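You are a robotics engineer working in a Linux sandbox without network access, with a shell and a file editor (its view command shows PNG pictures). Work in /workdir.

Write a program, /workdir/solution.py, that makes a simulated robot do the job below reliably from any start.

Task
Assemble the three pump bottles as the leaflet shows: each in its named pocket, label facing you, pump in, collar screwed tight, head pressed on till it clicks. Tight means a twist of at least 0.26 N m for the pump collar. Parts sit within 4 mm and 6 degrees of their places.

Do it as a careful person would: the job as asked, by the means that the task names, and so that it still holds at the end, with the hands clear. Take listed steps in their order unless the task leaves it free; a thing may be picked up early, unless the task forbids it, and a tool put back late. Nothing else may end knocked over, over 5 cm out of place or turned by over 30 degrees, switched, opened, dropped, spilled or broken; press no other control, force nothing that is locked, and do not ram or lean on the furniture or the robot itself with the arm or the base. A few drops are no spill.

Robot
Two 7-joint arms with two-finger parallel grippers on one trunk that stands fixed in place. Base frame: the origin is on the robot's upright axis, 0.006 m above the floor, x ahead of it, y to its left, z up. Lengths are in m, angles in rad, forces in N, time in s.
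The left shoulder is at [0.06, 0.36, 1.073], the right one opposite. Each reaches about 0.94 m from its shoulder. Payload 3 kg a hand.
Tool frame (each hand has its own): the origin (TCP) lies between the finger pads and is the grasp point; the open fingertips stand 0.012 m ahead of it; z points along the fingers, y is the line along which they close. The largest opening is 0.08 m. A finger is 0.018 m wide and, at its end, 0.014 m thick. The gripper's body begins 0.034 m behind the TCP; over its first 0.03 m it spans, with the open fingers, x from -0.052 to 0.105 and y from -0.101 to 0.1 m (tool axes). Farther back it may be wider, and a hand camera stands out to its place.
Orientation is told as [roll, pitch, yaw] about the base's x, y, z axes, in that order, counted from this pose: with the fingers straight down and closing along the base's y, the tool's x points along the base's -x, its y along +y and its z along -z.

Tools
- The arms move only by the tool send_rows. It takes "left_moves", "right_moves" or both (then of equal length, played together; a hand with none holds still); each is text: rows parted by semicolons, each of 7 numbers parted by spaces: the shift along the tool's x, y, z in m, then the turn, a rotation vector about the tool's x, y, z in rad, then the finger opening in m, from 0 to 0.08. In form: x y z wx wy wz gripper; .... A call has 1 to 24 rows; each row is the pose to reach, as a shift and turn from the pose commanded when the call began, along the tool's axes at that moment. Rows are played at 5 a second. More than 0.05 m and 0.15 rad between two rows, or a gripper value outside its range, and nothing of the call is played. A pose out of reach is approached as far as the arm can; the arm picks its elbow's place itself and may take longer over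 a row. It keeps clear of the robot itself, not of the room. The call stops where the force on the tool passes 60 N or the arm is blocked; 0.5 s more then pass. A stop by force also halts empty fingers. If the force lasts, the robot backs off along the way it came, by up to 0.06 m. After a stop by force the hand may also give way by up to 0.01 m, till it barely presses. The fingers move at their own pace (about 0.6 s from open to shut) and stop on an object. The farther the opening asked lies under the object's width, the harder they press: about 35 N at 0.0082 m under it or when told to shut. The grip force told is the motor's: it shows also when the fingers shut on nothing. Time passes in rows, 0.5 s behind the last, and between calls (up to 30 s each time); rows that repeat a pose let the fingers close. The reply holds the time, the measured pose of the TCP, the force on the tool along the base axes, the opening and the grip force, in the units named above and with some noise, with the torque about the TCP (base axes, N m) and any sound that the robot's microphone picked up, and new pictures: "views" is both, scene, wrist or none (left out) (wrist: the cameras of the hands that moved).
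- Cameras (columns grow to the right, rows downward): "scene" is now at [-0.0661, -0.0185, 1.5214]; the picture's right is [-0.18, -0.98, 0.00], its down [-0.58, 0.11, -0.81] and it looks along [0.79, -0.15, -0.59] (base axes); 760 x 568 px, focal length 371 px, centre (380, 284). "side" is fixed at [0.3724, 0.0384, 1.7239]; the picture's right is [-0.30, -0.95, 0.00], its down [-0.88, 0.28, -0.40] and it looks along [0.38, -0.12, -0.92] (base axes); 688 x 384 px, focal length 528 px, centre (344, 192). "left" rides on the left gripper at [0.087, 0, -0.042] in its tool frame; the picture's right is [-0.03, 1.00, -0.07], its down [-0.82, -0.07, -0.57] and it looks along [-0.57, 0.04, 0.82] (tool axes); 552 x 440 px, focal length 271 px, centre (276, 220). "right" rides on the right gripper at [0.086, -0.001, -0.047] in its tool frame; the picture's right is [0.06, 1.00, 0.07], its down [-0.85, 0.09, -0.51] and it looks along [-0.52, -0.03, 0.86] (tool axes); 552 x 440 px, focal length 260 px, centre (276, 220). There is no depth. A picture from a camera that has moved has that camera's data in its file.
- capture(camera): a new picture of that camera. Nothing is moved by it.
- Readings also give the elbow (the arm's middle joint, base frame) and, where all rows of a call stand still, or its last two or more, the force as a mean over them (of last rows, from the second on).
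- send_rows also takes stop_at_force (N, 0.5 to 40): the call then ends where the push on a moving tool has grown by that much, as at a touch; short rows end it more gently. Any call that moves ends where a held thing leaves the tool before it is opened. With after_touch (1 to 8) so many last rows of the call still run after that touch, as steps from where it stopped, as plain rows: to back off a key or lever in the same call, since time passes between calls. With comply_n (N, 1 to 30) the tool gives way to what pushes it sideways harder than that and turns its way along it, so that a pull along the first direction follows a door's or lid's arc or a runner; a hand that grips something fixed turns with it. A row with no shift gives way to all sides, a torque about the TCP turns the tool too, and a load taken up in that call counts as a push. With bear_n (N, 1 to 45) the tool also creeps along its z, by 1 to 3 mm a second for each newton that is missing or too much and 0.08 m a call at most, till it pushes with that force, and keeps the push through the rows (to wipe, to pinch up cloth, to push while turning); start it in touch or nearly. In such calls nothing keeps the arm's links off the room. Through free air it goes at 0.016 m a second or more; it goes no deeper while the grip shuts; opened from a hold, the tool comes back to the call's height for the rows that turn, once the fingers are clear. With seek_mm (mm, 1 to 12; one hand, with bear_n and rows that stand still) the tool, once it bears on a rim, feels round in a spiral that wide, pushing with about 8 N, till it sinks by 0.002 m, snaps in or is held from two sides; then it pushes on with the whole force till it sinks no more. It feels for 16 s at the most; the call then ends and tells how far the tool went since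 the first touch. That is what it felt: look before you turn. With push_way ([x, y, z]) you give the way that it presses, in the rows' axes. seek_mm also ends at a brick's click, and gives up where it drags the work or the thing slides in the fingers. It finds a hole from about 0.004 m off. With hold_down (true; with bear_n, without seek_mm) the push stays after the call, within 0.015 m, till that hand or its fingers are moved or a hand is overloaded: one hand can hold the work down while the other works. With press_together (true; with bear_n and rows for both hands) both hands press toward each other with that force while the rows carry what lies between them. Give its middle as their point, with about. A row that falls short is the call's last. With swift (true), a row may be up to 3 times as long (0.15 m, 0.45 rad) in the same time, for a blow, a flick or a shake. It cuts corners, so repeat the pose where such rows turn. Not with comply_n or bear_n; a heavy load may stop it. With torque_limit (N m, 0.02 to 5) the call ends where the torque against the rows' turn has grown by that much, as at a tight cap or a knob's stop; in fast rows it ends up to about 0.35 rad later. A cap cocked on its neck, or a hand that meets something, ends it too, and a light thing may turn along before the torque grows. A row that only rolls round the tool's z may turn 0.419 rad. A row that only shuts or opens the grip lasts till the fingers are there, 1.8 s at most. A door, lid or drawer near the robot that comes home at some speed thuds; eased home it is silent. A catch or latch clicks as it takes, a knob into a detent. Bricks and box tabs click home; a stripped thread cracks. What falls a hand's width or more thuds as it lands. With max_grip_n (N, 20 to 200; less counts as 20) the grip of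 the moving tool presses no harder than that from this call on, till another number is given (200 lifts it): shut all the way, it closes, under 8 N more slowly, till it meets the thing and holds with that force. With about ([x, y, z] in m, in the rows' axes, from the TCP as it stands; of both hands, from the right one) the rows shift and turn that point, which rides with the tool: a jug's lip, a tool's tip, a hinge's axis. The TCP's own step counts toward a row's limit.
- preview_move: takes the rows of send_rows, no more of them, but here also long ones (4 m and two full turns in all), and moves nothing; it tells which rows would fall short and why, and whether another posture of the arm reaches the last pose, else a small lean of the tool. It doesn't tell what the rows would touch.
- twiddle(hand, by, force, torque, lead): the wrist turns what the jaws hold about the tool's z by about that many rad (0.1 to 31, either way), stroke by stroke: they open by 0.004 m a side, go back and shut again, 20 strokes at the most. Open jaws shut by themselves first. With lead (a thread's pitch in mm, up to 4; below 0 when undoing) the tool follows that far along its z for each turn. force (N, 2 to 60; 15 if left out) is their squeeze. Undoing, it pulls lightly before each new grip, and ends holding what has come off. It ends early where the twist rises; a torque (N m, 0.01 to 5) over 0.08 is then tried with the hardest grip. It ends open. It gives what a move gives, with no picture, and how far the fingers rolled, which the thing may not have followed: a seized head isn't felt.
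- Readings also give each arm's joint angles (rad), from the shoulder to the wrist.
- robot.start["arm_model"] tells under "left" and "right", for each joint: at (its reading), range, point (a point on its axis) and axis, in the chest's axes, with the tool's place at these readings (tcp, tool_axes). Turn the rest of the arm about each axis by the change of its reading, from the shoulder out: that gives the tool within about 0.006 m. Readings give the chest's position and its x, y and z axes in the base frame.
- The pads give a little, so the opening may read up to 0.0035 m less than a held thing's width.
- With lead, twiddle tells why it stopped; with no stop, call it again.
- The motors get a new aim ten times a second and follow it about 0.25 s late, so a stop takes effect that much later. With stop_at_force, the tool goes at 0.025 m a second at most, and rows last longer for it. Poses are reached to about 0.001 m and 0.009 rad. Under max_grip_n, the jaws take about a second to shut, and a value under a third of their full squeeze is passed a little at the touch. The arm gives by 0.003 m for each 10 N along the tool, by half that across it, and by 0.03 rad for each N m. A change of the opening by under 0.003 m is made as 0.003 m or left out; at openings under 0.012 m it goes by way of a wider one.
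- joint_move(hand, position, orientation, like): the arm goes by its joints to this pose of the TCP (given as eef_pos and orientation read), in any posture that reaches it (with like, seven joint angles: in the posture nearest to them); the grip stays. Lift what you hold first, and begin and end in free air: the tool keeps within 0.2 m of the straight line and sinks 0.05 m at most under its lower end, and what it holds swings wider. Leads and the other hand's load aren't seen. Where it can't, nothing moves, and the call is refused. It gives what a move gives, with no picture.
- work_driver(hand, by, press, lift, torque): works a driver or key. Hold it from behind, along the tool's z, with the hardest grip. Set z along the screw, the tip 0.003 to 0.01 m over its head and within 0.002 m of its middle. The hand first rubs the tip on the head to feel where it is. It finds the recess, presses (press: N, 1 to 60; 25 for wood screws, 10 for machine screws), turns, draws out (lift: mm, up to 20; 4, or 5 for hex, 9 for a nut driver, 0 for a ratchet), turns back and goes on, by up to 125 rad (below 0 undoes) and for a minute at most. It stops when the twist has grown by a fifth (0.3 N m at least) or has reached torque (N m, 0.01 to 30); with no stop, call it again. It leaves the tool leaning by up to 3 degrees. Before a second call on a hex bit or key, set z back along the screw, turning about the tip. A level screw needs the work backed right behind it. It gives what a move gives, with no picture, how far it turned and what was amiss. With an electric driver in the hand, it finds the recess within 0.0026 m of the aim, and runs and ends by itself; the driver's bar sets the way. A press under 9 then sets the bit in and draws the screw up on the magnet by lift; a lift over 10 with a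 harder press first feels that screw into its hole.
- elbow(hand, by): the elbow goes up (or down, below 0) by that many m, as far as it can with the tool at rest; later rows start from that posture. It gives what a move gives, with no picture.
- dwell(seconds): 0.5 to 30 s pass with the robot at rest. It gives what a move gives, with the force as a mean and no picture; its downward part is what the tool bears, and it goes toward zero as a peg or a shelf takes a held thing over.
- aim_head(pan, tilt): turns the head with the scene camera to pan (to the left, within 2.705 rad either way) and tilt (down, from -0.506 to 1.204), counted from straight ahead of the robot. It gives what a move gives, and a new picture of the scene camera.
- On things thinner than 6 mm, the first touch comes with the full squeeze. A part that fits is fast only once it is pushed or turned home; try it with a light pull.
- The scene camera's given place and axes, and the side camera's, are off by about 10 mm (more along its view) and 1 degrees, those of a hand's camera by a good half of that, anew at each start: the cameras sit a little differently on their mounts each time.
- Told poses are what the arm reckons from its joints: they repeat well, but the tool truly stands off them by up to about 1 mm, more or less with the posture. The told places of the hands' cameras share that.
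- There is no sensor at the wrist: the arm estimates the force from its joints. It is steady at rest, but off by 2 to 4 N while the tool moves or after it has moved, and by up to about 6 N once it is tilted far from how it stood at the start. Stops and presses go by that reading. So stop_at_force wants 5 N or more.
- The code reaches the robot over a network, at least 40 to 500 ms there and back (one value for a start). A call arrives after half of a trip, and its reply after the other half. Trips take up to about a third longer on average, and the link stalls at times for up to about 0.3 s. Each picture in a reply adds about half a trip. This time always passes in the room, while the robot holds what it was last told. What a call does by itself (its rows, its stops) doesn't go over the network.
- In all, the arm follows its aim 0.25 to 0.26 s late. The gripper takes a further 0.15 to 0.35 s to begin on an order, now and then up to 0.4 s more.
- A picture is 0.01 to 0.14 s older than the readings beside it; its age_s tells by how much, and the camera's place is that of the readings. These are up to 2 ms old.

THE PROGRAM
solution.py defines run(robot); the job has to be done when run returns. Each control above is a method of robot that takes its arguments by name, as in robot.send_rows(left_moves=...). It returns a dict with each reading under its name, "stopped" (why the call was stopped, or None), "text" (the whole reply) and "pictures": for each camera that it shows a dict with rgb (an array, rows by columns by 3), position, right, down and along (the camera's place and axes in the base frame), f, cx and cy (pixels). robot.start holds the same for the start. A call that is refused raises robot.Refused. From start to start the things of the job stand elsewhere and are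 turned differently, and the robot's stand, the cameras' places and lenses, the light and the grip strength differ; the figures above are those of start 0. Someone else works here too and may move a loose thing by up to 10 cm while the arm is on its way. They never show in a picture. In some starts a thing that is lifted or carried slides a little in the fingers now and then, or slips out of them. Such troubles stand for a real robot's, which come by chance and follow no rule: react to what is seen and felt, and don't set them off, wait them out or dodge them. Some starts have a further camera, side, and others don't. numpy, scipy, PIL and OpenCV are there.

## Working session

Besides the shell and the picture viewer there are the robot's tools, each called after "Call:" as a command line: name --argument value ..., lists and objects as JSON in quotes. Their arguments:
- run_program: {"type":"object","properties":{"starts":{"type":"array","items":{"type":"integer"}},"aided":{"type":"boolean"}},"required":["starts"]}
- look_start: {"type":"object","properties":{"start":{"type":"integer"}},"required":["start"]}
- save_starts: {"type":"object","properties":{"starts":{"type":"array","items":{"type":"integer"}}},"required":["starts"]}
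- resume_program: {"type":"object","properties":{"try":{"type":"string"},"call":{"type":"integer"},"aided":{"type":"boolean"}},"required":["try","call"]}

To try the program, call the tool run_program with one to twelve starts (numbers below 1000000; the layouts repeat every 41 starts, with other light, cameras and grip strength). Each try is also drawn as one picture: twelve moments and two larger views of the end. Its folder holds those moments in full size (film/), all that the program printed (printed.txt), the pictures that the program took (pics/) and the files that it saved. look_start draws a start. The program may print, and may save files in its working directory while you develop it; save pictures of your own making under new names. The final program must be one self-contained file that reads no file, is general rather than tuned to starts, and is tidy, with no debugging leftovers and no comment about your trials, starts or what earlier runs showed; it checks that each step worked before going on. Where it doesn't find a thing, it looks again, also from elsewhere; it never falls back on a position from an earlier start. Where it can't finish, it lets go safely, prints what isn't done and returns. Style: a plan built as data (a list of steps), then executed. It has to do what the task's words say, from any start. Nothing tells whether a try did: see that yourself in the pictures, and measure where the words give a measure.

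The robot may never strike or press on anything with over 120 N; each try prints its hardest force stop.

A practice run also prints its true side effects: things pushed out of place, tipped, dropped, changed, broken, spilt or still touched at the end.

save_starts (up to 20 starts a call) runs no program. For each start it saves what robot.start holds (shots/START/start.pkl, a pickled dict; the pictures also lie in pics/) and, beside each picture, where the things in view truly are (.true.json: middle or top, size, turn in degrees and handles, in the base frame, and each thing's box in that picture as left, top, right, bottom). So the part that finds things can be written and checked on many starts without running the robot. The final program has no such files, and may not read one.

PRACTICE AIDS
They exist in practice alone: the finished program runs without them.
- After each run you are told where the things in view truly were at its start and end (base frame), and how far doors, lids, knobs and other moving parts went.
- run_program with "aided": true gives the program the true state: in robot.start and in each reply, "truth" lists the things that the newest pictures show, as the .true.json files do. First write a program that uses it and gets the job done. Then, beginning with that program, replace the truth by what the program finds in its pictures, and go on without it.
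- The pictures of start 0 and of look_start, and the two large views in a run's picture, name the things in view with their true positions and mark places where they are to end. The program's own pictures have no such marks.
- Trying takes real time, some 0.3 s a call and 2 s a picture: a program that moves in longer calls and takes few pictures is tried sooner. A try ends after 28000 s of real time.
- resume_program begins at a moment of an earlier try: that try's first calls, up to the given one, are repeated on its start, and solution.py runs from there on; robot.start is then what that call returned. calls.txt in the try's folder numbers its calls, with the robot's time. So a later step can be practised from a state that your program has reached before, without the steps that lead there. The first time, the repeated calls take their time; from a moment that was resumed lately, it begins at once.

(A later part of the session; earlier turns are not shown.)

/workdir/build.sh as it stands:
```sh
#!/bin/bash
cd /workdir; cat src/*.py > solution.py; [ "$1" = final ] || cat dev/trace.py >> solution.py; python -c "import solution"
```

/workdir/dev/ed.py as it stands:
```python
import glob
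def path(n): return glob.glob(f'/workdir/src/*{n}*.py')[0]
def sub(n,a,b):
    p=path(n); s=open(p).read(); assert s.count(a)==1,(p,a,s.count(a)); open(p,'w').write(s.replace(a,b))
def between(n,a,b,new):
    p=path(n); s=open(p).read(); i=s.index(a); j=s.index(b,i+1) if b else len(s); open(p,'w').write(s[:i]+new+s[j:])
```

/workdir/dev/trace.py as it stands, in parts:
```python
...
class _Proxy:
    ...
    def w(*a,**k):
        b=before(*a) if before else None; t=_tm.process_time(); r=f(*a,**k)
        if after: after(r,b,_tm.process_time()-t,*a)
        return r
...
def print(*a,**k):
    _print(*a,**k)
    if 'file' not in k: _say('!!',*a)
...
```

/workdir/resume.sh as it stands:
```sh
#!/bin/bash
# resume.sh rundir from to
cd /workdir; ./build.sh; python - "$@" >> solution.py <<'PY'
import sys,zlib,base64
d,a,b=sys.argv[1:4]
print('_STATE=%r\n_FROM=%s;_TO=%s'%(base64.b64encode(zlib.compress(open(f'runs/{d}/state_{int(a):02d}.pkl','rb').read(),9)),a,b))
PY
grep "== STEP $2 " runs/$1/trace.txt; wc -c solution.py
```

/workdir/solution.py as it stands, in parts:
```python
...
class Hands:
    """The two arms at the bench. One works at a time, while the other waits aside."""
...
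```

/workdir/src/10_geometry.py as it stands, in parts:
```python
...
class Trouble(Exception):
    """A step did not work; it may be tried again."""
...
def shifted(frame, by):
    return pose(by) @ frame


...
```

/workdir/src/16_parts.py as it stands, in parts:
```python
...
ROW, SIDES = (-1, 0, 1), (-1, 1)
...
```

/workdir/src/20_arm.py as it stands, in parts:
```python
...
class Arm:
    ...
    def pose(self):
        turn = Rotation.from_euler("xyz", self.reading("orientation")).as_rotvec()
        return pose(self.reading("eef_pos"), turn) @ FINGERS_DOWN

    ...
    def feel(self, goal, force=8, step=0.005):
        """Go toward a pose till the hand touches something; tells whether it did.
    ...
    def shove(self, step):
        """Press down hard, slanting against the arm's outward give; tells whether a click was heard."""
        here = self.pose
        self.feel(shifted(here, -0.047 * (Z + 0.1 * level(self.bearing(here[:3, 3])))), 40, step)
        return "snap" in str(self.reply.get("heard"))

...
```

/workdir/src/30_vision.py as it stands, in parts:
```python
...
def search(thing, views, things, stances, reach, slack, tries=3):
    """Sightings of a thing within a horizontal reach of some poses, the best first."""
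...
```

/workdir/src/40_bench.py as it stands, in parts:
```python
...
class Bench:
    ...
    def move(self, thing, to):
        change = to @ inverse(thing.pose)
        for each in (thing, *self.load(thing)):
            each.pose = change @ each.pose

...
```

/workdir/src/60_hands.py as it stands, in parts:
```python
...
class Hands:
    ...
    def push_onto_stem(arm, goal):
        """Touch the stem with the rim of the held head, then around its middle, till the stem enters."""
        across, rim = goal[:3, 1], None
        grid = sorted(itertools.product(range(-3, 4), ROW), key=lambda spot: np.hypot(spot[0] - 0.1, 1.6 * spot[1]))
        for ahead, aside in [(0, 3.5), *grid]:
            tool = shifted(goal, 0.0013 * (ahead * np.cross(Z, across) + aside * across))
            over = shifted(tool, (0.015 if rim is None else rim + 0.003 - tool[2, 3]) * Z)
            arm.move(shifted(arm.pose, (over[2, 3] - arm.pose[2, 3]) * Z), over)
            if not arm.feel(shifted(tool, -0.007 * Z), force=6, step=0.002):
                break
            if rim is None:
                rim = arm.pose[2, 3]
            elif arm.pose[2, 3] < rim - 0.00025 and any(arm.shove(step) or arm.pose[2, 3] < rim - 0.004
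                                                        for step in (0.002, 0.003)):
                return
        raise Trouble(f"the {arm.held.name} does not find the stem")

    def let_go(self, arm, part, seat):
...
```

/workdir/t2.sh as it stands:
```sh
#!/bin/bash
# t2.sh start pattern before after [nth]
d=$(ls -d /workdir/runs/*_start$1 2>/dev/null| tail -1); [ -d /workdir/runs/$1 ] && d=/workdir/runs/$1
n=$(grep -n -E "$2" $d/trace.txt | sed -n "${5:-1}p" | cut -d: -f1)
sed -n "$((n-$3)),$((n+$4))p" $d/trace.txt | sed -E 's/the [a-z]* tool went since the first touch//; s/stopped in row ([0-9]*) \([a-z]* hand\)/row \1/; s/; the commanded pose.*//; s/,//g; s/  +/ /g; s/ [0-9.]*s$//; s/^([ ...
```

```bash
cd /workdir && cat dev/fs.py; cat > dev/fs2.py <<'E'
import glob,re,sys,numpy as np
for d in sorted(sum((glob.glob('/workdir/runs/'+p+'*') for p in sys.argv[1:]),[])):
    try: L=open(d+'/trace.txt').read().split('\n')
    except: continue
    out=[];cur=None
    for i,l in enumerate(L):
        m=re.match(r'\d+ \S+ (.) (\S*) \[(.*?)\] \[(.*?)\] F \[(.*?)\] M (\S+) w \S+ (\d+)',l)
        if m:
            z=float(m[3].split(',')[2])*1e3; w=m[2]
            if re.search('stem.feel',w):
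                if cur is None: cur=['L%.1f'%abs(float(m[4].split(',')[1]))]; rim=z; g=m[7]
                else: cur.append('%.1f%s'%(rim-z,'*'*('snap' in l)))
            elif cur is not None and 'shove' in w: cur.append('%s%.1f%s'%('P' if 'press_head' in w else 'S',rim-z if 'press_head' not in w else 0,'*'*('snap' in l)))
        elif cur and ' axis ' in l and not any(c[0]=='a' for c in cur):
            a=re.search(r'head (\S+) \[(.*?)\]',l); cur.append('a%s/%.0f'%(a[1][1:],float(a[2].split()[2])))
        elif cur and 'STEP' in l and 'spout' in l: out.append(' '.join(cur).replace('P0.0','P').replace('0.','.')); cur=None
    if out: print(d[-12:].replace('start',''),'g'+g,' | '.join(out))
E
python dev/fs2.py 029 031 032 034 038
```

```text
import glob,re,sys,numpy as np
rows=[]
for f in sorted(glob.glob('/workdir/runs/'+sys.argv[1]+'*/trace.txt')):
    zs=[];ih=''
    for l in open(f):
        if 'inhand' in l: ih=' '.join(l.split()[3:]).split('no truth')[0].split('err')[0]
        m=re.search(r'\[([-\d.]+), ([-\d.]+), ([-\d.]+)\]',l)
        if '_stem.feel' in l: zs.append(float(m[3])*1e3)
        elif ('put.shove' in l or 'stem.shove' in l) and zs:
            rows.append((f.split('/')[3],l.split()[0],np.round(zs[0]-np.array(zs[1:]),1).tolist(),round(zs[0]-float(m[3])*1e3,1),'snap' in l,re.search(r' w [\d.]+ (\d+)',l)[1],ih)); zs=[]
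        elif l.startswith(('!!','==')): zs=[]
print(len(rows))
import collections
print('last drop when snapped',sorted(collections.Counter(r[2][-1] for r in rows if r[4]).items()))
print('other drops',sorted(collections.Counter(d for r in rows for d in r[2][:-1]).items()))
print('tries',sorted(collections.Counter(len(r[2]) for r in rows).items()))
print('sink',sorted(collections.Counter(round(r[3]) for r in rows if r[4]).items()))
for r in rows:
    if not r[4]: print(*r)
import itertools
if len(sys.argv)>2:
  for k,g in itertools.groupby(rows,key=lambda r:r[0]):
    g=list(g); print(k,g[0][5],[(r[2][-1],r[3]) for r in g])
029_207 g65 L.0 2.0 S8.8* a.63/1 P | L.3 1.8 S8.8* a.65/0 P | L.0 2.1 S9.5* a.00/1 P
029_214 g60 L.0 1.2 S8.7* a.69/1 P | L.0 1.8 S8.5* a.66/1 P | L.0 1.5 S8.4* a.67/1 P
029_215 g36 L.0 .4 S12.2* a.66/1 P | L.1 .4 S7.0 a.26/0 P* | L.0 .7 S12.8* a.62/0 P
029_217 g32 L.2 1.6 S9.6* a.61/1 P | L.3 4.6 S9.3* a.55/1 P | L.0 2.2 S9.4* a.34/2 P
029_218 g51 L.0 1.6 S8.9* a.69/2 P | L.0 1.3 S8.6* a.67/2 P | L.1 1.8 S9.2* a.71/0 P
029_219 g37 L.0 1.5 S9.7* a.68/0 P | L.0 1.6 S12.6* a.64/1 P | L.0 1.7 S12.6* a.62/1 P
031_211 g33 L.3 1.1 S9.1* a.57/1 P | L.0 1.6 S12.7* a.65/1 P | L.0 2.7 S9.9* a.70/1 P
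031_227 g44 L.0 4.4 S8.5* a.64/1 P | L.0 4.5 S8.1* a.62/1 P | L.0 1.6 S8.5* a.68/0 P
031_228 g63 L.2 1.9 S9.0* a.58/1 P | L.0 1.2 S8.9* a.62/1 P | L.2 1.8 S9.3* a.08/7 P
031_229 g49 L.0 1.6 S8.4* a.65/0 P | L.0 2.0 S8.6* a.64/0 P | L.1 1.2 S8.3* a.68/1 P
031_230 g44 L.0 .5 S9.5* a.66/0 P | L.0 .9 S9.6* a.65/1 P | L.0 3.4 S9.6* a.64/-0 P
032_226 g51 L.0 1.1 S8.5* a.69/1 P | L.0 1.5 S8.8* a.64/2 P | L.0 1.8 S8.7* a.70/1 P
032_232 g65 L.0 .5 S1.3 a.07/6 .5 1.4 S9.0* P | L.0 1.3 S8.3* a.70/2 P
032_233 g43 L.0 1.1 S8.3* a.69/1 P | L.0 1.3 S8.7* a.64/1 P | L.0 2.8 S8.4* a.67/0 P
032_234 g55 L.0 2.6 S8.5* a.65/0 P | L.3 1.5 S9.1* a.63/0 P | L.0 1.9 S8.3* a.68/0 P
032_235 g60 L.0 2.1 S8.8* a.65/0 P | L.0 4.4 S8.5* a.64/1 P | L.4 3.7 S8.9* a.54/1 P
034_231 g63 L.0 1.1 S9.8* a.70/0 P | L.0 .6 S9.7* a.67/2 P | L.3 1.0 S9.8* a.71/1 P
034_232 g65 L.1 1.2 S8.4* a.64/1 P | L.0 .8 S8.5* a.66/2 P | L.0 .9 S7.4* a.67/1 P
034_236 g65 L.0 .6 S8.4* a.63/0 P | L.0 .9 S8.4* a.67/1 P | L.0 .8 S8.6* a.66/0 P
034_237 g65 L.0 3.5 S8.8* a.66/1 P
034_238 g43 L.1 .2 1.8 S9.4* a.65/0 P | L.3 6.3 S9.9* a.61/0 P
034_239 g57 L.0 1.7 S9.5* a.62/1 P | L.2 2.0 S9.5* a.64/1 P | L.0 2.2 S9.5* a.64/0 P
038_237 g65 L.0 1.4 S8.9* a.65/1 P | L.0 8.6* S8.6 a.63/1 P | L.0 2.7 S9.0* a.67/0 P
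038_238 g43 L.0 5.4 S9.1* a.68/0 P | L.3 6.2 S9.6* a.62/0 P | L.3 .3 S6.3 a.29/7 P P*
038_240 g49 L.0 3.5 S8.7* a.68/1 P | L.0 2.3 S9.2* a.65/0 P | L.0 1.6 S8.9* a.71/0 P
038_241 g52 L.1 1.1 S8.7* a.64/0 P | L.0 2.6 S9.0* a.66/0 P | L.0 1.5 S3.7* a.65/-0 P
038_242 g47 L.0 4.7 S9.5* a.64/1 P | L.1 1.7 S9.3* a.61/1 P | L.0 2.7 S9.4* a.64/1 P
038_243 g60 L.0 1.0 S8.3* a.65/1 P | L.0 1.7 S8.5* a.70/2 P | L.1 -.1 -.1 .1 -.1 -.1 -.3 -.2 -.3 1.4 S8.2* a.65/1 P
```

```bash
cd /workdir && ls runs/038_start241 | head -40 | tr '\n' ' '; python - <<'E'
import glob,re,collections
R=collections.defaultdict(list)
for f in glob.glob('/workdir/runs/02[6-9]*/trace.txt')+glob.glob('/workdir/runs/030*/trace.txt'):
    for l in open(f):
        if 'PIC' in l: w=l.split()[-1]
        m=re.match(r' *axis \w+ head (\S+) \[.*?\] (\S+) err \[.*?\] yaw (\S+)',l)
        if m and float(m[1])>.42: R[w.split('.')[-2]].append((float(m[2]),float(m[3])))
import numpy as np
for k,v in R.items():
    v=np.array(v); print(k,len(v),'err mean %.1f sd %.1f max %.0f'%(v[:,1].mean(),v[:,1].std(),abs(v[:,1]).max()),'est sd %.1f'%v[:,0].std(),'true sd %.1f'%(v[:,0]-v[:,1]).std())
E
```

```text
calls.txt film film.png log.pkl pics printed.txt solution.py state_00.pkl state_01.pkl state_02.pkl state_03.pkl state_04.pkl state_05.pkl state_06.pkl state_07.pkl state_08.pkl state_09.pkl state_10.pkl state_11.pkl state_12.pkl state_13.pkl state_14.pkl state_15.pkl state_16.pkl state_17.pkl state_18.pkl state_19.pkl state_20.pkl state_21.pkl state_22.pkl state_23.pkl trace.txt let_go 32 err mean 0.2 sd 1.7 max 6 est sd 1.5 true sd 1.3
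press_head 33 err mean 0.2 sd 0.8 max 2 est sd 1.5 true sd 1.6
look 3 err mean 0.7 sd 0.9 max 2 est sd 1.2 true sd 0.2
```

```bash
cd /workdir && python - <<'E'
import sys; sys.path.insert(0,'dev')
from ed import *
sub('60','for ahead, aside in [(0, 3.5), *grid]:','for depth, (ahead, aside) in itertools.product((0.00065, 0.00025), [(0, 3.5), *grid]):')
between('60','            elif arm.pose[2, 3] < rim - 0.00025','                return\n        raise Trouble(f"the {arm.held.name} does not find','''            elif arm.pose[2, 3] < rim - depth and any(arm.shove(step) or arm.pose[2, 3] < rim - 0.004
                                                      for step in (0.002, 0.003)):
''')
E
./build.sh
```

```text
(no output)
```

Call:
run_program --starts '[215,244,246,247,248,249,250,251]'

```text
start 215: the program ran to its end; ended at 1154 s after 618 calls; force stops 0; side effects: pump head on the floor; picture: runs/039_start215/film.png
truly, at the start (base frame, m): stone bottle holder middle [0.665, 0.071, 0.76], turned -88.0 degrees; brown shampoo bottle middle [0.725, 0.337, 0.802], turned 135.0 degrees; pump with dip tube middle [0.81, -0.182, 0.821], turned 155.0 degrees; green conditioner bottle middle [0.67, 0.518, 0.802], turned -103.0 degrees; pump with dip tube middle [0.821, -0.251, 0.821], turned -150.0 degrees; blue body wash bottle middle [0.757, 0.434, 0.802], turned -44.0 degrees; pump with dip tube middle [0.833, -0.319, 0.821], turned 88.0 degrees; pump collar middle [0.733, -0.19, 0.756], turned 31.0 degrees; pump head middle [0.687, -0.2, 0.758], turned 142.0 degrees; pump collar middle [0.751, -0.243, 0.756], turned -25.0 degrees; pump head middle [0.701, -0.28, 0.758], turned -172.0 degrees; pump collar middle [0.765, -0.346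, 0.756], turned 0.0 degrees; pump head middle [0.693, -0.338, 0.758], turned -63.0 degrees; pump tray middle [0.762, -0.261, 0.799], turned -80.0 degrees
truly, at the end (base frame, m): stone bottle holder middle [0.662, 0.02, 0.76], turned -90.0 degrees; brown shampoo bottle middle [0.663, 0.098, 0.806], turned -90.0 degrees; pump with dip tube middle [0.663, 0.019, 0.827], turned 157.0 degrees; green conditioner bottle middle [0.663, 0.02, 0.806], turned -91.0 degrees; pump with dip tube middle [0.663, 0.098, 0.827], turned -132.0 degrees; blue body wash bottle middle [0.662, -0.058, 0.806], turned -91.0 degrees; pump with dip tube middle [0.662, -0.059, 0.827], turned 120.0 degrees; pump collar middle [0.663, 0.098, 0.857], turned 62.0 degrees; pump head middle [0.651, 0.019, 0.895], turned -88.0 degrees; pump collar middle [0.663, 0.02, 0.857], turned -18.0 degrees; pump head middle [0.651, 0.098, 0.895], turned -93.0 degrees; pump collar middle [0.662, -0.058, 0.857], turned -62.0 degrees; pump head middle [0.184, 0.184, 0.013], turned -96.0 degrees
Trying to stand the left bottle in its pocket: the brown bottle slipped out of the fingers.
Trying to put the left head on: the first head does not sit in its place.
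Trying to put the left head on: no hand can bring the first head to its place.
Trying to put the right head on: no hand can bring the first head to its place.
Trying to put the right head on: no hand can bring the first head to its place.
Trying to put the right head on: no hand can bring the first head to its place.
Trying to put the right head on: no hand can bring the first head to its place.
Trying to put the right head on: no hand can bring the first head to its place.
Not done: put the right head on; press the right head home; point the right spout to the front; check the finished set.
clock 1153.6 calls 618 cpu 811

start 244: the program ran to its end; ended at 787 s after 449 calls; force stops 0; side effects: none; picture: runs/039_start244/film.png
truly, at the start (base frame, m): stone bottle holder middle [0.822, 0.139, 0.756], turned -4.0 degrees; brown shampoo bottle middle [0.835, 0.334, 0.803], turned -108.0 degrees; pump with dip tube middle [0.777, -0.127, 0.826], turned 118.0 degrees; green conditioner bottle middle [0.736, 0.28, 0.803], turned -63.0 degrees; pump with dip tube middle [0.792, -0.206, 0.826], turned 169.0 degrees; blue body wash bottle middle [0.746, 0.433, 0.803], turned -103.0 degrees; pump with dip tube middle [0.806, -0.284, 0.826], turned -158.0 degrees; pump collar middle [0.69, -0.124, 0.751], turned -81.0 degrees; pump head middle [0.626, -0.134, 0.754], turned -160.0 degrees; pump collar middle [0.72, -0.231, 0.751], turned 136.0 degrees; pump head middle [0.64, -0.249, 0.754], turned -132.0 degrees; pump collar middle [0.736, -0.313, 0.751], turned 103.0 degrees; pump head middle [0.647, -0.33, 0.754], turned -20.0 degrees; bottle tray middle [0.801, 0.36, 0.745], turned -94.0 degrees; pump tray middle [0.724, -0.218,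 0.801], turned -80.0 degrees
truly, at the end (base frame, m): stone bottle holder middle [0.652, 0.078, 0.756], turned -90.0 degrees; brown shampoo bottle middle [0.653, 0.168, 0.809], turned -90.0 degrees; pump with dip tube middle [0.652, -0.012, 0.832], turned 130.0 degrees; green conditioner bottle middle [0.652, 0.078, 0.809], turned -91.0 degrees; pump with dip tube middle [0.654, 0.168, 0.832], turned -153.0 degrees; blue body wash bottle middle [0.652, -0.012, 0.809], turned -91.0 degrees; pump with dip tube middle [0.652, 0.078, 0.832], turned -135.0 degrees; pump collar middle [0.652, 0.078, 0.867], turned -21.0 degrees; pump head middle [0.639, 0.078, 0.911], turned -92.0 degrees; pump collar middle [0.653, 0.168, 0.867], turned -126.0 degrees; pump head middle [0.64, 0.168, 0.911], turned -90.0 degrees; pump collar middle [0.652, -0.012, 0.867], turned 134.0 degrees; pump head middle [0.638, -0.012, 0.911], turned -89.0 degrees
The three bottles are assembled.
clock 787.1 calls 449 cpu 101

start 246: the program ran to its end; ended at 1025 s after 645 calls; force stops 0; side effects: none; picture: runs/039_start246/film.png
truly, at the start (base frame, m): stone bottle holder middle [0.785, -0.058, 0.75], turned -173.0 degrees; brown shampoo bottle middle [0.772, 0.28, 0.792], turned -132.0 degrees; pump with dip tube middle [0.699, -0.242, 0.812], turned -168.0 degrees; green conditioner bottle middle [0.723, 0.168, 0.792], turned 88.0 degrees; pump with dip tube middle [0.701, -0.312, 0.812], turned 41.0 degrees; blue body wash bottle middle [0.689, 0.291, 0.792], turned 114.0 degrees; pump with dip tube middle [0.704, -0.381, 0.812], turned -120.0 degrees; pump collar middle [0.636, -0.215, 0.746], turned -24.0 degrees; pump head middle [0.559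, -0.249, 0.748], turned -59.0 degrees; pump collar middle [0.63, -0.301, 0.746], turned -149.0 degrees; pump head middle [0.563, -0.309, 0.748], turned -138.0 degrees; pump collar middle [0.639, -0.406, 0.746], turned -142.0 degrees; pump head middle [0.573, -0.377, 0.748], turned -50.0 degrees; pump tray middle [0.641, -0.314, 0.789], turned -88.0 degrees; bottle tray middle [0.741, 0.248, 0.742], turned -73.0 degrees
truly, at the end (base frame, m): stone bottle holder middle [0.598, -0.038, 0.75], turned -89.0 degrees; brown shampoo bottle middle [0.596, 0.04, 0.797], turned -89.0 degrees; pump with dip tube middle [0.6, -0.116, 0.817], turned -162.0 degrees; green conditioner bottle middle [0.598, -0.038, 0.797], turned -89.0 degrees; pump with dip tube middle [0.598, -0.038, 0.817], turned 63.0 degrees; blue body wash bottle middle [0.6, -0.116, 0.797], turned -89.0 degrees; pump with dip tube middle [0.596, 0.04, 0.817], turned -83.0 degrees; pump collar middle [0.6, -0.116, 0.847], turned -85.0 degrees; pump head middle [0.584, 0.04, 0.886], turned -90.0 degrees; pump collar middle [0.596, 0.04, 0.847], turned 147.0 degrees; pump head middle [0.588, -0.116, 0.886], turned -90.0 degrees; pump collar middle [0.598, -0.038, 0.847], turned 46.0 degrees; pump head middle [0.586, -0.038, 0.886], turned -89.0 degrees; pump tray middle [0.641, -0.314, 0.789], turned -88.0 degrees
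Trying to stand the middle bottle in its pocket: the label does not face the front.
The three bottles are assembled.
clock 1025.0 calls 645 cpu 87

start 247: the program ran to its end; ended at 689 s after 406 calls; force stops 0; side effects: none; picture: runs/039_start247/film.png
truly, at the start (base frame, m): stone bottle holder middle [0.823, 0.039, 0.75], turned -158.0 degrees; brown shampoo bottle middle [0.75, 0.302, 0.793], turned 54.0 degrees; pump with dip tube middle [0.781, -0.196, 0.813], turned -52.0 degrees; green conditioner bottle middle [0.73, 0.439, 0.793], turned -168.0 degrees; pump with dip tube middle [0.785, -0.267, 0.813], turned -177.0 degrees; blue body wash bottle middle [0.832, 0.433, 0.793], turned 129.0 degrees; pump with dip tube middle [0.789, -0.338, 0.813], turned -153.0 degrees; pump collar middle [0.729, -0.21, 0.746], turned 161.0 degrees; pump head middle [0.629, -0.204, 0.748], turned -89.0 degrees; pump collar middle [0.705, -0.267, 0.746], turned 128.0 degrees; pump head middle [0.643, -0.29, 0.748], turned -10.0 degrees; pump collar middle [0.719, -0.335, 0.746], turned -145.0 degrees; pump head middle [0.67, -0.359, 0.748], turned -72.0 degrees; pump tray middle [0.724, -0.271, 0.79], turned -87.0 degrees; bottle tray middle [0.781, 0.396, 0.741], turned -67.0 degrees
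truly, at the end (base frame, m): stone bottle holder middle [0.654, 0.034, 0.75], turned -90.0 degrees; brown shampoo bottle middle [0.654, 0.114, 0.797], turned -90.0 degrees; pump with dip tube middle [0.654, -0.045, 0.818], turned -28.0 degrees; green conditioner bottle middle [0.654, 0.035, 0.797], turned -90.0 degrees; pump with dip tube middle [0.654, 0.115, 0.818], turned -126.0 degrees; blue body wash bottle middle [0.655, -0.045, 0.797], turned -90.0 degrees; pump with dip tube middle [0.654, 0.035, 0.818], turned -128.0 degrees; pump collar middle [0.655, -0.045, 0.849], turned -77.0 degrees; pump head middle [0.642, 0.115, 0.888], turned -91.0 degrees; pump collar middle [0.654, 0.114, 0.849], turned -100.0 degrees; pump head middle [0.642, -0.045, 0.888], turned -90.0 degrees; pump collar middle [0.654, 0.035, 0.849], turned -14.0 degrees; pump head middle [0.642, 0.035, 0.888], turned -90.0 degrees
The three bottles are assembled.
clock 689.2 calls 406 cpu 73

start 248: the program ran to its end; ended at 906 s after 521 calls; force stops 0; side effects: none; picture: runs/039_start248/film.png
truly, at the start (base frame, m): stone bottle holder middle [0.818, -0.008, 0.758], turned -174.0 degrees; brown shampoo bottle middle [0.76, 0.258, 0.8], turned -177.0 degrees; pump with dip tube middle [0.809, -0.289, 0.82], turned 147.0 degrees; green conditioner bottle middle [0.655, 0.345, 0.8], turned -47.0 degrees; pump with dip tube middle [0.795, -0.358, 0.82], turned 86.0 degrees; blue body wash bottle middle [0.688, 0.205, 0.8], turned 150.0 degrees; pump with dip tube middle [0.78, -0.427, 0.82], turned -166.0 degrees; pump collar middle [0.754, -0.295, 0.753], turned 161.0 degrees; pump head middle [0.683, -0.235, 0.756], turned 162.0 degrees;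 pump collar middle [0.727, -0.365, 0.753], turned -99.0 degrees; pump head middle [0.664, -0.345, 0.756], turned 13.0 degrees; pump collar middle [0.701, -0.432, 0.753], turned -144.0 degrees; pump head middle [0.665, -0.408, 0.756], turned -25.0 degrees; bottle tray middle [0.728, 0.273, 0.749], turned -85.0 degrees; pump tray middle [0.735, -0.345, 0.797], turned -102.0 degrees
truly, at the end (base frame, m): stone bottle holder middle [0.642, -0.037, 0.758], turned -90.0 degrees; brown shampoo bottle middle [0.643, 0.042, 0.805], turned -90.0 degrees; pump with dip tube middle [0.643, -0.036, 0.825], turned 151.0 degrees; green conditioner bottle middle [0.642, -0.036, 0.805], turned -90.0 degrees; pump with dip tube middle [0.643, 0.042, 0.825], turned 133.0 degrees; blue body wash bottle middle [0.642, -0.116, 0.805], turned -92.0 degrees; pump with dip tube middle [0.642, -0.116, 0.825], turned -141.0 degrees; pump collar middle [0.642, -0.036, 0.856], turned -169.0 degrees; pump head middle [0.63, -0.115, 0.895], turned -92.0 degrees; pump collar middle [0.643, 0.042, 0.856], turned -69.0 degrees; pump head middle [0.631, -0.036, 0.895], turned -91.0 degrees; pump collar middle [0.642, -0.116, 0.856], turned -134.0 degrees; pump head middle [0.631, 0.041, 0.895], turned -89.0 degrees
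Trying to set the holder with its name plates to the front: the holder does not sit in its place.
Trying to put the right head on: the second head does not sit in its place.
The three bottles are assembled.
clock 905.6 calls 521 cpu 93

start 249: the program ran to its end; ended at 817 s after 517 calls; force stops 0; side effects: none; picture: runs/039_start249/film.png
truly, at the start (base frame, m): stone bottle holder middle [0.783, 0.039, 0.75], turned 75.0 degrees; brown shampoo bottle middle [0.736, 0.389, 0.793], turned 131.0 degrees; pump with dip tube middle [0.761, -0.199, 0.813], turned -4.0 degrees; green conditioner bottle middle [0.843, 0.331, 0.793], turned -47.0 degrees; pump with dip tube middle [0.743, -0.269, 0.813], turned -164.0 degrees; blue body wash bottle middle [0.767, 0.247, 0.793], turned -5.0 degrees; pump with dip tube middle [0.725, -0.338, 0.813], turned -14.0 degrees; pump collar middle [0.694, -0.166, 0.746], turned -159.0 degrees; pump head middle [0.634, -0.192, 0.748], turned -180.0 degrees; pump collar middle [0.687, -0.234, 0.746], turned 79.0 degrees; pump head middle [0.601, -0.218, 0.748], turned -146.0 degrees; pump collar middle [0.671, -0.31, 0.746], turned -85.0 degrees; pump head middle [0.601, -0.281, 0.748], turned 50.0 degrees; pump tray middle [0.683, -0.253, 0.79], turned -105.0 degrees; bottle tray middle [0.785, 0.344, 0.741], turned -86.0 degrees
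truly, at the end (base frame, m): stone bottle holder middle [0.631, 0.061, 0.75], turned -93.0 degrees; brown shampoo bottle middle [0.635, 0.141, 0.798], turned -93.0 degrees; pump with dip tube middle [0.631, 0.061, 0.819], turned 3.0 degrees; green conditioner bottle middle [0.631, 0.061, 0.798], turned -94.0 degrees; pump with dip tube middle [0.635, 0.141, 0.819], turned -96.0 degrees; blue body wash bottle middle [0.626, -0.019, 0.798], turned -93.0 degrees; pump with dip tube middle [0.626, -0.019, 0.819], turned 5.0 degrees; pump collar middle [0.626, -0.019, 0.85], turned -130.0 degrees; pump head middle [0.619, 0.062, 0.889], turned -94.0 degrees; pump collar middle [0.635, 0.141, 0.85], turned 90.0 degrees; pump head middle [0.614, -0.018, 0.889], turned -94.0 degrees; pump collar middle [0.631, 0.061, 0.85], turned -77.0 degrees; pump head middle [0.623, 0.141, 0.889], turned -92.0 degrees
The three bottles are assembled.
clock 817.4 calls 517 cpu 87

start 250: the program ran to its end; ended at 1087 s after 610 calls; force stops 0; side effects: none; picture: runs/039_start250/film.png
truly, at the start (base frame, m): stone bottle holder middle [0.78, 0.173, 0.751], turned -169.0 degrees; brown shampoo bottle middle [0.619, 0.542, 0.799], turned 75.0 degrees; pump with dip tube middle [0.776, -0.056, 0.821], turned 109.0 degrees; green conditioner bottle middle [0.734, 0.501, 0.799], turned -21.0 degrees; pump with dip tube middle [0.787, -0.134, 0.821], turned -16.0 degrees; blue body wash bottle middle [0.695, 0.368, 0.799], turned 26.0 degrees; pump with dip tube middle [0.798, -0.212, 0.821], turned -103.0 degrees; pump collar middle [0.7, -0.09, 0.747], turned 81.0 degrees; pump head middle [0.627, -0.053, 0.749], turned -154.0 degrees; pump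 collar middle [0.726, -0.161, 0.747], turned -9.0 degrees; pump head middle [0.627, -0.155, 0.749], turned -131.0 degrees; pump collar middle [0.748, -0.206, 0.747], turned 39.0 degrees; pump head middle [0.662, -0.208, 0.749], turned -41.0 degrees; pump tray middle [0.719, -0.143, 0.795], turned -82.0 degrees; bottle tray middle [0.696, 0.471, 0.741], turned -72.0 degrees
truly, at the end (base frame, m): stone bottle holder middle [0.606, 0.144, 0.751], turned -85.0 degrees; brown shampoo bottle middle [0.598, 0.232, 0.804], turned -86.0 degrees; pump with dip tube middle [0.614, 0.057, 0.827], turned 115.0 degrees; green conditioner bottle middle [0.606, 0.145, 0.804], turned -85.0 degrees; pump with dip tube middle [0.598, 0.232, 0.827], turned 31.0 degrees; blue body wash bottle middle [0.614, 0.056, 0.804], turned -86.0 degrees; pump with dip tube middle [0.606, 0.145, 0.827], turned -70.0 degrees; pump collar middle [0.598, 0.232, 0.861], turned 53.0 degrees; pump head middle [0.585, 0.231, 0.905], turned -86.0 degrees; pump collar middle [0.606, 0.145, 0.861], turned -14.0 degrees; pump head middle [0.593, 0.144, 0.905], turned -86.0 degrees; pump collar middle [0.614, 0.056, 0.861], turned -4.0 degrees; pump head middle [0.601, 0.055, 0.905], turned -84.0 degrees
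The three bottles are assembled.
clock 1086.4 calls 610 cpu 84

start 251: the program ran to its end; ended at 720 s after 425 calls; force stops 0; side effects: none; picture: runs/039_start251/film.png
truly, at the start (base frame, m): stone bottle holder middle [0.833, 0.012, 0.764], turned -32.0 degrees; brown shampoo bottle middle [0.722, 0.217, 0.81], turned -116.0 degrees; pump with dip tube middle [0.822, -0.228, 0.832], turned 63.0 degrees; green conditioner bottle middle [0.716, 0.35, 0.81], turned 0.0 degrees; pump with dip tube middle [0.817, -0.305, 0.832], turned -28.0 degrees; blue body wash bottle middle [0.832, 0.263, 0.81], turned -91.0 degrees; pump with dip tube middle [0.813, -0.382, 0.832], turned 91.0 degrees; pump collar middle [0.75, -0.203, 0.759], turned 132.0 degrees; pump head middle [0.699, -0.206, 0.762], turned -6.0 degrees; pump collar middle [0.766, -0.295, 0.759], turned -118.0 degrees; pump head middle [0.668, -0.277, 0.762], turned 52.0 degrees; pump collar middle [0.761, -0.377, 0.759], turned 41.0 degrees; pump head middle [0.682, -0.351, 0.762], turned 38.0 degrees; bottle tray middle [0.768, 0.268, 0.754], turned -91.0 degrees; pump tray middle [0.751, -0.301, 0.807], turned -93.0 degrees
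truly, at the end (base frame, m): stone bottle holder middle [0.676, -0.004, 0.764], turned -90.0 degrees; brown shampoo bottle middle [0.676, 0.082, 0.815], turned -90.0 degrees; pump with dip tube middle [0.675, -0.091, 0.838], turned 84.0 degrees; green conditioner bottle middle [0.675, -0.004, 0.815], turned -90.0 degrees; pump with dip tube middle [0.675, 0.082, 0.838], turned -6.0 degrees; blue body wash bottle middle [0.675, -0.091, 0.815], turned -90.0 degrees; pump with dip tube middle [0.675, -0.005, 0.838], turned 111.0 degrees; pump collar middle [0.675, -0.091, 0.871], turned -128.0 degrees; pump head middle [0.662, -0.091, 0.914], turned -91.0 degrees; pump collar middle [0.675, -0.004, 0.871], turned -20.0 degrees; pump head middle [0.662, -0.004, 0.914], turned -91.0 degrees; pump collar middle [0.676, 0.082, 0.871], turned 147.0 degrees; pump head middle [0.662, 0.082, 0.914], turned -91.0 degrees
The three bottles are assembled.
clock 720.3 calls 425 cpu 83
```

```bash
cd /workdir; python dev/fs2.py 039 | cut -c1-700;  ./t2.sh 215 "first head does not sit" 30 16 | grep -v "park\|holder" | cut -c1-150
```

```text
039_215 g36 L.0 .4 .4 .5 .4 .3 .4 -.1 .2 .2 .3 .2 .0 .1 .2 -.2 .1 -.2 .4 -.1 -.1 -.1 .3 S4.6 a.13/8 2.0 2.1 2.1 1.9 2.1 2.0 2.4 2.0 1.7 1.8 2.1 1.6 2.2 2.1 1.9 1.7 2.1 2.0 1.8 2.0 2.1 2.1 1.9 2.5 S12.7* P | L.0 .5 .0 .5 .8 S12.7* a.64/1 P
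039_244 g44 L.1 3.5 S12.6* a.61/1 P | L.0 1.9 S13.3* a.63/0 P | L.0 1.7 S1.7* a.66/1 P
039_246 g41 L.0 1.8 S8.3* a.67/0 P | L.0 .6 .1 .6 .2 .5 .0 .1 -.2 -.1 .4 .3 -.4 -.1 -.2 .4 -.1 -.1 -.2 -.1 -.1 -.1 -.1 .5 S8.3* a.67/1 P | L.0 1.3 S8.6* a.64/1 P
039_247 g42 L.0 1.6 S8.4* a.69/0 P | L.0 .9 S8.5* a.67/1 P | L.0 1.3 S8.5* a.67/1 P
039_248 g42 L.0 1.3 S11.9* a.64/1 P | L.3 1.1 S11.4* a.62/1 P | L.0 1.9 S13.5* a.35/1 P
039_249 g54 L.0 .4 .0 .5 .7 S8.9* a.64/1 P | L.4 .7 S8.8* a.69/2 P | L.0 .5 .0 .5 .1 .7 S8.9* a.65/0 P
039_250 g46 L.0 2.0 S9.4* a.66/1 P | L.0 2.1 S9.2* a.64/1 P | L.0 2.0 S9.3* a.66/1 P
039_251 g34 L.0 5.3 S9.2* a.69/0 P | L.0 2.8 S9.4* a.64/0 P | L.0 1.8 S13.0* a.63/1 P
478 r push_onto_stem.move [.6669 .099 .9155] [-.002 .003 .249] F [.1 .2 -.3] M .11 w .0219 36
479 r push_onto_stem.feel [.667 .099 .913] [-.002 .003 .249] F [.7 .4 -.2] M .08 w .0219 36 TOUCH
480 r push_onto_stem.move [.6598 .0958 .9152] [-.002 .004 .243] F [1.0 1.0 -.4] M .18 w .0219 36
481 r push_onto_stem.feel [.6601 .096 .9124] [-.002 .005 .241] F [-.1 .4 .8] M .14 w .0219 37 TOUCH
482 r push_onto_stem.move [.6593 .0976 .9161] [-.002 .005 .241] F [1.4 -1.0 -1.1] M -.06 w .0219 36
483 r push_onto_stem.feel [.6596 .0982 .9129] [.0 .0 .241] F [1.2 -.3 -1.3] M .02 w .0219 36 TOUCH
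484 r push_onto_stem.move [.6671 .0969 .9156] [.0 .002 .253] F [1.4 -.5 -1.4] M -.07 w .0219 36
485 r push_onto_stem.feel [.6675 .097 .9129] [.0 .0 .253] F [1.4 -.7 -.4] M -.01 w .0219 36 TOUCH
486 r push_onto_stem.move [.6664 .1007 .9159] [.002 .009 .244] F [1.0 .6 .1] M -.1 w .0219 36
487 r push_onto_stem.feel [.6669 .1006 .9129] [.002 .009 .244] F [2.3 .4 -.3] M -.01 w .0219 36 TOUCH
488 r push_onto_stem.move [.6621 .1026 .9152] [-.002 .0 .245] F [1.4 .2 -.3] M -.09 w .0219 35
489 r push_onto_stem.feel [.6623 .1032 .9125] [.0 .0 .245] F [-.1 .2 .7] M -.01 w .0219 36 TOUCH
490 r shove.feel [.6627 .1065 .9082] [.003 -.026 .244] F [.8 -.1 2.8] M .05 w .0227 36 TOUCH
491 r let_go.release [.6627 .1064 .908] [.004 -.024 .244] F [.8 .3 -1.4] M .07 w .0489 0 heard: thud
492 r let_go.move [.6628 .1064 .9253] [.005 -.024 .244] F [.7 .8 -.3] M -.01 w .0489 0 heard: thud thud thud
493 PIC right put.let_go.picture
 axis first head .13 [ .2 -.2 7.7] .5 no truth
494 r let_go.feel [.6623 .1062 .907] [.004 -.024 .244] F [.2 .5 -1.4] M .13 w .0489 0
495 r let_go.feel [.6545 .1042 .9072] [.004 -.024 .244] F [.6 .8 -.4] M .04 w .0489 0
496 r let_go.move [.6628 .1066 .926] [.005 -.024 .244] F [1.4 .1 -1.2] M .1 w .0489 0
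497 PIC right put.let_go.picture
 axis first head .14 [-. -. .6] .5 no truth
498 r let_go.feel [.6627 .1065 .9078] [.004 -.024 .244] F [1.5 -.2 -.8] M -.03 w .0489 0
499 r let_go.feel [.6699 .1085 .9083] [.004 -.024 .244] F [.8 -.2 -.8] M -.04 w .0489 0
500 r let_go.move [.6632 .1066 .9265] [.005 -.024 .244] F [.8 -1.6 -.7] M .03 w .0489 0
501 PIC right put.let_go.picture
 axis first head .14 [ . -. 2.6] .4 no truth
!! Trying to put the left head on: the first head does not sit in its place.
502 r feel [.663 .107 .9968] [.005 -.024 .244] F [1.4 -1.3 -1.1] M .01 w .0489 0
503 r travel.move [.5758 .0393 1.0655] [-.007 -.211 .503] F [1.9 .6 -.8] M .02 w .0799 0
504 PIC right look_from_front.look.picture
507 l travel.move [.569 .1516 1.0634] [-.004 -.136 -.501] F [-1.3 1.1 1.9] M -.05 w .0794 0
508 PIC left look_from_front.look.picture
 axis first head .02 [. . 2.4] 30.1 no truth
509 l travel.move [.5918 .0526 1.017] [.003 .161 .607] F [-.8 .4 .8] M -.05 w .0794 0
510 PIC left find.look.picture
511 l travel.move [.5947 .1484 1.0175] [-.007 .164 -.606] F [-1.4 -.2 1.1] M -.11 w .0794 0
512 PIC left find.look.picture
 spot first head False .33 moved [. . .] .0 no truth
 spot first head True .55 moved [ 12.2 -96.5 -103.2] -100.0 no truth
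 plan first head None
```

```bash
cd /workdir && ./t2.sh 248 "holder does not sit" 24 22 | grep -v "park" | cut -c1-150; ./t2.sh 215 "slipped out" 5 22 | grep -v "park\|PIC" | cut -c1-150
```

```text
37 r travel.move [.8228 -.0433 .8382] [-.001 -.396 .105] F [-.4 -.4 -.4] M .0 w .0376 0
38 PIC right take.approach.picture
 spot holder True .85 moved [-.6 -.5 . ] .0 no truth
39 r take.move [.8211 -.0435 .837] [-.002 -.402 .104] F [-.8 -1.0 -.8] M .1 w .0376 0
40 r reach.feel [.821 -.0428 .7663] [-.002 -.4 .114] F [-1.3 -.2 .6] M .12 w .0376 0
41 r take.grip [.8207 -.0428 .7661] [.0 -.396 .11] F [.0 1.5 -.1] M -.15 w .0181 42
42 r take.move [.82 -.0435 .8009] [-.011 -.401 .117] F [-1.6 .2 -13.5] M .03 w .0181 42
43 r travel.move [.6748 -.0403 .8015] [-.011 -.414 1.571] F [1.5 1.1 -11.0] M .13 w .0181 42
44 r put.feel [.6736 -.0399 .7663] [.002 -.398 1.567] F [.2 .2 -9.3] M .09 w .0181 42 TOUCH
45 r let_go.release [.6737 -.0397 .7665] [.0 -.398 1.569] F [-.1 -.5 .8] M .07 w .0442 0
46 r let_go.move [.6731 -.0402 .7837] [.0 -.398 1.569] F [.0 -1.0 -1.4] M -.02 w .0442 0
47 PIC right put.let_go.picture
 spot holder False .29 moved [. . .] .0 no truth
48 r let_go.feel [.6738 -.0396 .7664] [.002 -.398 1.569] F [.8 .4 1.4] M .16 w .0442 0
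49 r let_go.feel [.6739 -.0465 .765] [.0 -.385 1.567] F [.5 3.7 3.7] M .08 w .0442 0
50 r let_go.move [.6731 -.0404 .7841] [.0 -.398 1.569] F [.7 .0 -.8] M .06 w .0442 0
51 PIC right put.let_go.picture
 spot holder False .34 moved [. . .] .0 no truth
52 r let_go.feel [.6734 -.0399 .7661] [.002 -.396 1.569] F [.4 .7 .8] M .07 w .0442 0
53 r let_go.feel [.6733 -.0323 .7688] [.002 -.398 1.569] F [.9 -1.8 -.5] M .08 w .0442 0
54 r let_go.move [.6739 -.0397 .7845] [.0 -.398 1.569] F [.0 1.4 -1.5] M .02 w .0442 0
55 PIC right put.let_go.picture
 spot holder False .38 moved [. . .] .0 no truth
!! Trying to set the holder with its name plates to the front: the holder does not sit in its place.
56 r feel [.6736 -.0401 .8536] [.002 -.398 1.569] F [.1 1.5 -.9] M .02 w .0442 0
57 r travel.move [.5826 -.0761 1.0182] [.007 .071 .599] F [-.1 -.2 -.1] M .05 w .08 0
58 PIC right find.look.picture
59 r travel.move [.5868 .0011 1.0179] [.0 .075 -.604] F [-1.5 -1.2 .3] M .01 w .08 0
60 PIC right find.look.picture
 spot holder True .90 moved [-.6 1.1 . ] -.1 no truth
 plates [.6 . ] ('brown' 'green' 'blue')
61 r travel.move [.5378 -.0344 .953] [.005 -.276 .003] F [-1.5 1.0 1.1] M .01 w .08 0
62 PIC right find_front.look.picture
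 plates [2.8 . ] ('brown' 'green' 'blue')
 plan holder right cost .0 lean .0 at [.0394 . .0257] way [. . 1.]
63 r travel.move [.5468 -.0348 .9274] [.0 -.222 .002] F [-.9 -.3 .9] M .13 w .08 0
64 PIC right look_from_front.look.picture
 spot holder True .90 moved [-.7 -.1 . ] -.0 no truth
 plates [3. .] ('brown' 'green' 'blue')
== STEP 2 stand the right bottle in its pocket after call 64
 plan blue bottle left cost .1 lean .0 at [. . .1097] way [. . 1.]
67 l travel.move [.6875 .2035 .9252] [-.002 -.003 -2.629] F [-1.5 .0 .0] M .11 w .0461 0
68 PIC left take.approach.picture
 spot blue bottle True .67 moved [.3 .1 . ] .5 no truth
 inhand brown bottle .72 [ . -.2 -.4] [ . . -.] no truth
 spot holder True .74 moved [ . -.2 . ] -.0 no truth
96 l settle.move [.6608 .0975 .8973] [-.002 .002 -.258] F [-.6 .4 -.4] M .05 w .0243 36
97 l put.feel [.6625 .0976 .8726] [-.002 .0 -.258] F [-.7 .1 3.4] M -.08 w .0 28 row 8: the held thing left the tool
!! Trying to stand the left bottle in its pocket: the brown bottle slipped out of the fingers.
98 l release [.6622 .0975 .8715] [-.002 .0 -.258] F [-2.1 2.5 .7] M .08 w .0259 0
99 l feel [.6623 .0975 .9416] [-.003 .0 -.258] F [-.7 1.2 1.5] M -.07 w .0259 0
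100 l travel.move [.5648 .0483 .9307] [.002 -.136 .504] F [-1.8 1.2 1.3] M -.07 w .0794 0
102 l travel.move [.5673 .1518 .9299] [.002 -.134 -.504] F [-1.3 1.0 1.1] M .09 w .0794 0
 spot holder True .78 moved [.4 .3 . ] .0 no truth
 axis brown bottle .79 [.1 .1 .1] -.1 no truth
104 l travel.move [.5524 .0995 .9812] [.0 -.14 .002] F [-1.9 1.2 1.2] M -.02 w .0794 0
 spot holder True .76 moved [-.5 .1 . ] .0 no truth
 label brown bottle [1.3 . . . ]
== STEP 5 put the left pump in after call 105
 plan first pump right cost .6 lean .0 at [. . .0175] way [. . 1.]
 plan second pump right cost .3 lean .0 at [. . .0175] way [. . 1.]
 plan third pump right cost .7 lean .0 at [. . .0175] way [. . 1.]
 plan second pump right cost .3 lean .0 at [. . .0175] way [. . 1.]
108 r travel.move [.8225 -.2494 .9843] [.002 .005 .22] F [2.6 .7 -1.8] M .02 w .0324 0
 spot second pump True .75 moved [-. -. .] .0 no truth
```

```bash
cd /workdir && python - <<'E'
import glob,re,numpy as np
R=[]
for f in sorted(glob.glob('/workdir/runs/02[6-9]*/trace.txt')+glob.glob('/workdir/runs/03*/trace.txt')):
    p=None
    for l in open(f):
        m=re.match(r'(\d+) \S+ (.) (\S*) \[(.*?)\] \[(.*?)\] F \[(.*?)\] M (\S+) w (\S+) (\d+)',l)
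        if not m: continue
        q=np.array([float(x) for x in (m[4]+','+m[5]).split(',')]+[float(m[8])])
        if 'shove' in m[3] and 'press_head' not in m[3]:
            d=(q-p)*1e3; R.append((f.split('/')[3],m[1],m[9],round(np.hypot(*d[:2]),1),round(-d[2],1),round(np.hypot(*d[3:5])),round(d[6],1),'snap' in l))
        p=q
for r in R:
    if not r[-1] or r[4]>11: print(*r)
A=np.array([r[3:7] for r in R if r[-1]]); print(len(A),np.percentile(A,[50,90,99],axis=0))
E
```

```text
027_start212 479 34 1.7 12.7 24 0.3 True
027_start212 504 34 1.1 15.7 9 0.6 True
027_start212 529 34 0.7 11.1 22 0.3 True
029_start215 434 36 1.6 11.8 9 0.3 True
029_start215 458 36 3.0 6.6 28 0.0 False
029_start215 502 36 1.6 12.1 19 0.3 True
031_start211 580 33 0.9 11.1 25 0.0 True
032_start232 407 65 0.6 0.8 9 0.0 False
038_start237 387 65 0.4 -0.0 13 0.0 False
038_start238 546 42 3.1 6.0 25 0.4 False
039_start215 490 36 3.3 4.3 26 0.8 False
039_start215 603 36 0.1 11.9 20 0.5 True
039_start244 404 44 0.4 11.4 13 0.2 True
039_start248 484 42 0.4 11.6 8 0.0 True
039_start251 408 34 0.3 11.2 15 0.4 True
115 [[ 0.7    7.4   10.     0.   ]
 [ 1.5   10.96  20.     0.2  ]
 [ 2.    12.616 28.44   0.5  ]]
```

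```bash
cd /workdir && python - <<'E'
import sys; sys.path.insert(0,'dev')
from ed import *
between('60','    @staticmethod\n    def push_onto_stem','    def let_go','''    @staticmethod
    def push_onto_stem(arm, goal):
        """Touch the stem with the rim of the held head, then around its middle, and shove where it sinks in."""
        def touch(ahead, aside, height):
            tool = shifted(goal, 0.0013 * (ahead * np.cross(Z, goal[:3, 1]) + aside * goal[:3, 1]))
            arm.move(*(shifted(each, (height - each[2, 3]) * Z) for each in (arm.pose, tool)))
            if not arm.feel(shifted(tool, -0.007 * Z), force=6, step=0.002):
                raise Trouble(f"the {arm.held.name} does not meet the stem")
            return arm.pose[2, 3]

        grid = sorted(itertools.product(range(-3, 4), ROW), key=lambda spot: np.hypot(spot[0] - 0.1, 1.6 * spot[1]))
        rim, depths = touch(0, 3.5, goal[2, 3] + 0.015), []
        for spot in grid:
            depths.append(rim - touch(*spot, rim + 0.003))
            if depths[-1] > 0.00065:
                break
        else:
            smoothed = np.exp(-cdist(grid, grid) ** 2) @ (depths - np.median(depths))
            touch(*grid[smoothed.argmax()], rim + 0.003)
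        clicked = arm.shove(0.002) or (arm.pose[2, 3] > rim - 0.003 and arm.shove(0.003))
        if not clicked and max(depths) < 0.004:
            arm.transfer.seat = arm.transfer.origin
            raise Trouble(f"the {arm.held.name} does not click onto the stem and is taken anew")

''')
E
./resume.sh 039_start215 14 17
```

```text
== STEP 14 put the left head on after call 433
124459 solution.py
```

Call:
resume_program --try "039_start215" --call 433

```text
start 215: the program ran to its end; ended at 813 s after 66 calls; force stops 0; side effects: none; picture: runs/040_start215/film.png
truly, at the start (base frame, m): stone bottle holder middle [0.665, 0.071, 0.76], turned -88.0 degrees; brown shampoo bottle middle [0.725, 0.337, 0.802], turned 135.0 degrees; pump with dip tube middle [0.81, -0.182, 0.821], turned 155.0 degrees; green conditioner bottle middle [0.67, 0.518, 0.802], turned -103.0 degrees; pump with dip tube middle [0.821, -0.251, 0.821], turned -150.0 degrees; blue body wash bottle middle [0.757, 0.434, 0.802], turned -44.0 degrees; pump with dip tube middle [0.833, -0.319, 0.821], turned 88.0 degrees; pump collar middle [0.733, -0.19, 0.756], turned 31.0 degrees; pump head middle [0.687, -0.2, 0.758], turned 142.0 degrees; pump collar middle [0.751, -0.243, 0.756], turned -25.0 degrees; pump head middle [0.701, -0.28, 0.758], turned -172.0 degrees; pump collar middle [0.765, -0.346, 0.756], turned 0.0 degrees; pump head middle [0.693, -0.338, 0.758], turned -63.0 degrees; pump tray middle [0.762, -0.261, 0.799], turned -80.0 degrees
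truly, at the end (base frame, m): stone bottle holder middle [0.662, 0.02, 0.76], turned -90.0 degrees; brown shampoo bottle middle [0.662, 0.098, 0.806], turned -90.0 degrees; pump with dip tube middle [0.662, 0.019, 0.827], turned 157.0 degrees; green conditioner bottle middle [0.662, 0.02, 0.806], turned -91.0 degrees; pump with dip tube middle [0.662, 0.098, 0.827], turned -132.0 degrees; blue body wash bottle middle [0.662, -0.059, 0.806], turned -91.0 degrees; pump with dip tube middle [0.662, -0.059, 0.827], turned 120.0 degrees; pump collar middle [0.662, 0.098, 0.857], turned 62.0 degrees; pump head middle [0.687, -0.2, 0.758], turned 142.0 degrees; pump collar middle [0.662, 0.02, 0.857], turned -19.0 degrees; pump head middle [0.701, -0.28, 0.758], turned -172.0 degrees; pump collar middle [0.662, -0.059, 0.857], turned -63.0 degrees; pump head middle [0.65, 0.097, 0.895], turned -88.0 degrees; bottle tray middle [0.738, 0.431, 0.751], turned -76.0 degrees; pump tray middle [0.762, -0.261, 0.799], turned -80.0 degrees; pump bottle leaflet middle [1.101, 0.045, 0.876], turned -83.0 degrees
clock 812.3 calls 66 cpu 10
```

```bash
cd /workdir && python dev/fs2.py 040; cat >> solution.py <<'E'
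_pos=Hands.push_onto_stem; _cnt=[0]
def _bad(arm,goal):
    _cnt[0]+=1
    return _pos(arm,shifted(goal,(0.0035 if _cnt[0]==1 else -0.005 if _cnt[0]==2 else 0)*goal[:3,1]))
Hands.push_onto_stem=staticmethod(_bad)
E
```

```text
(no output)
```

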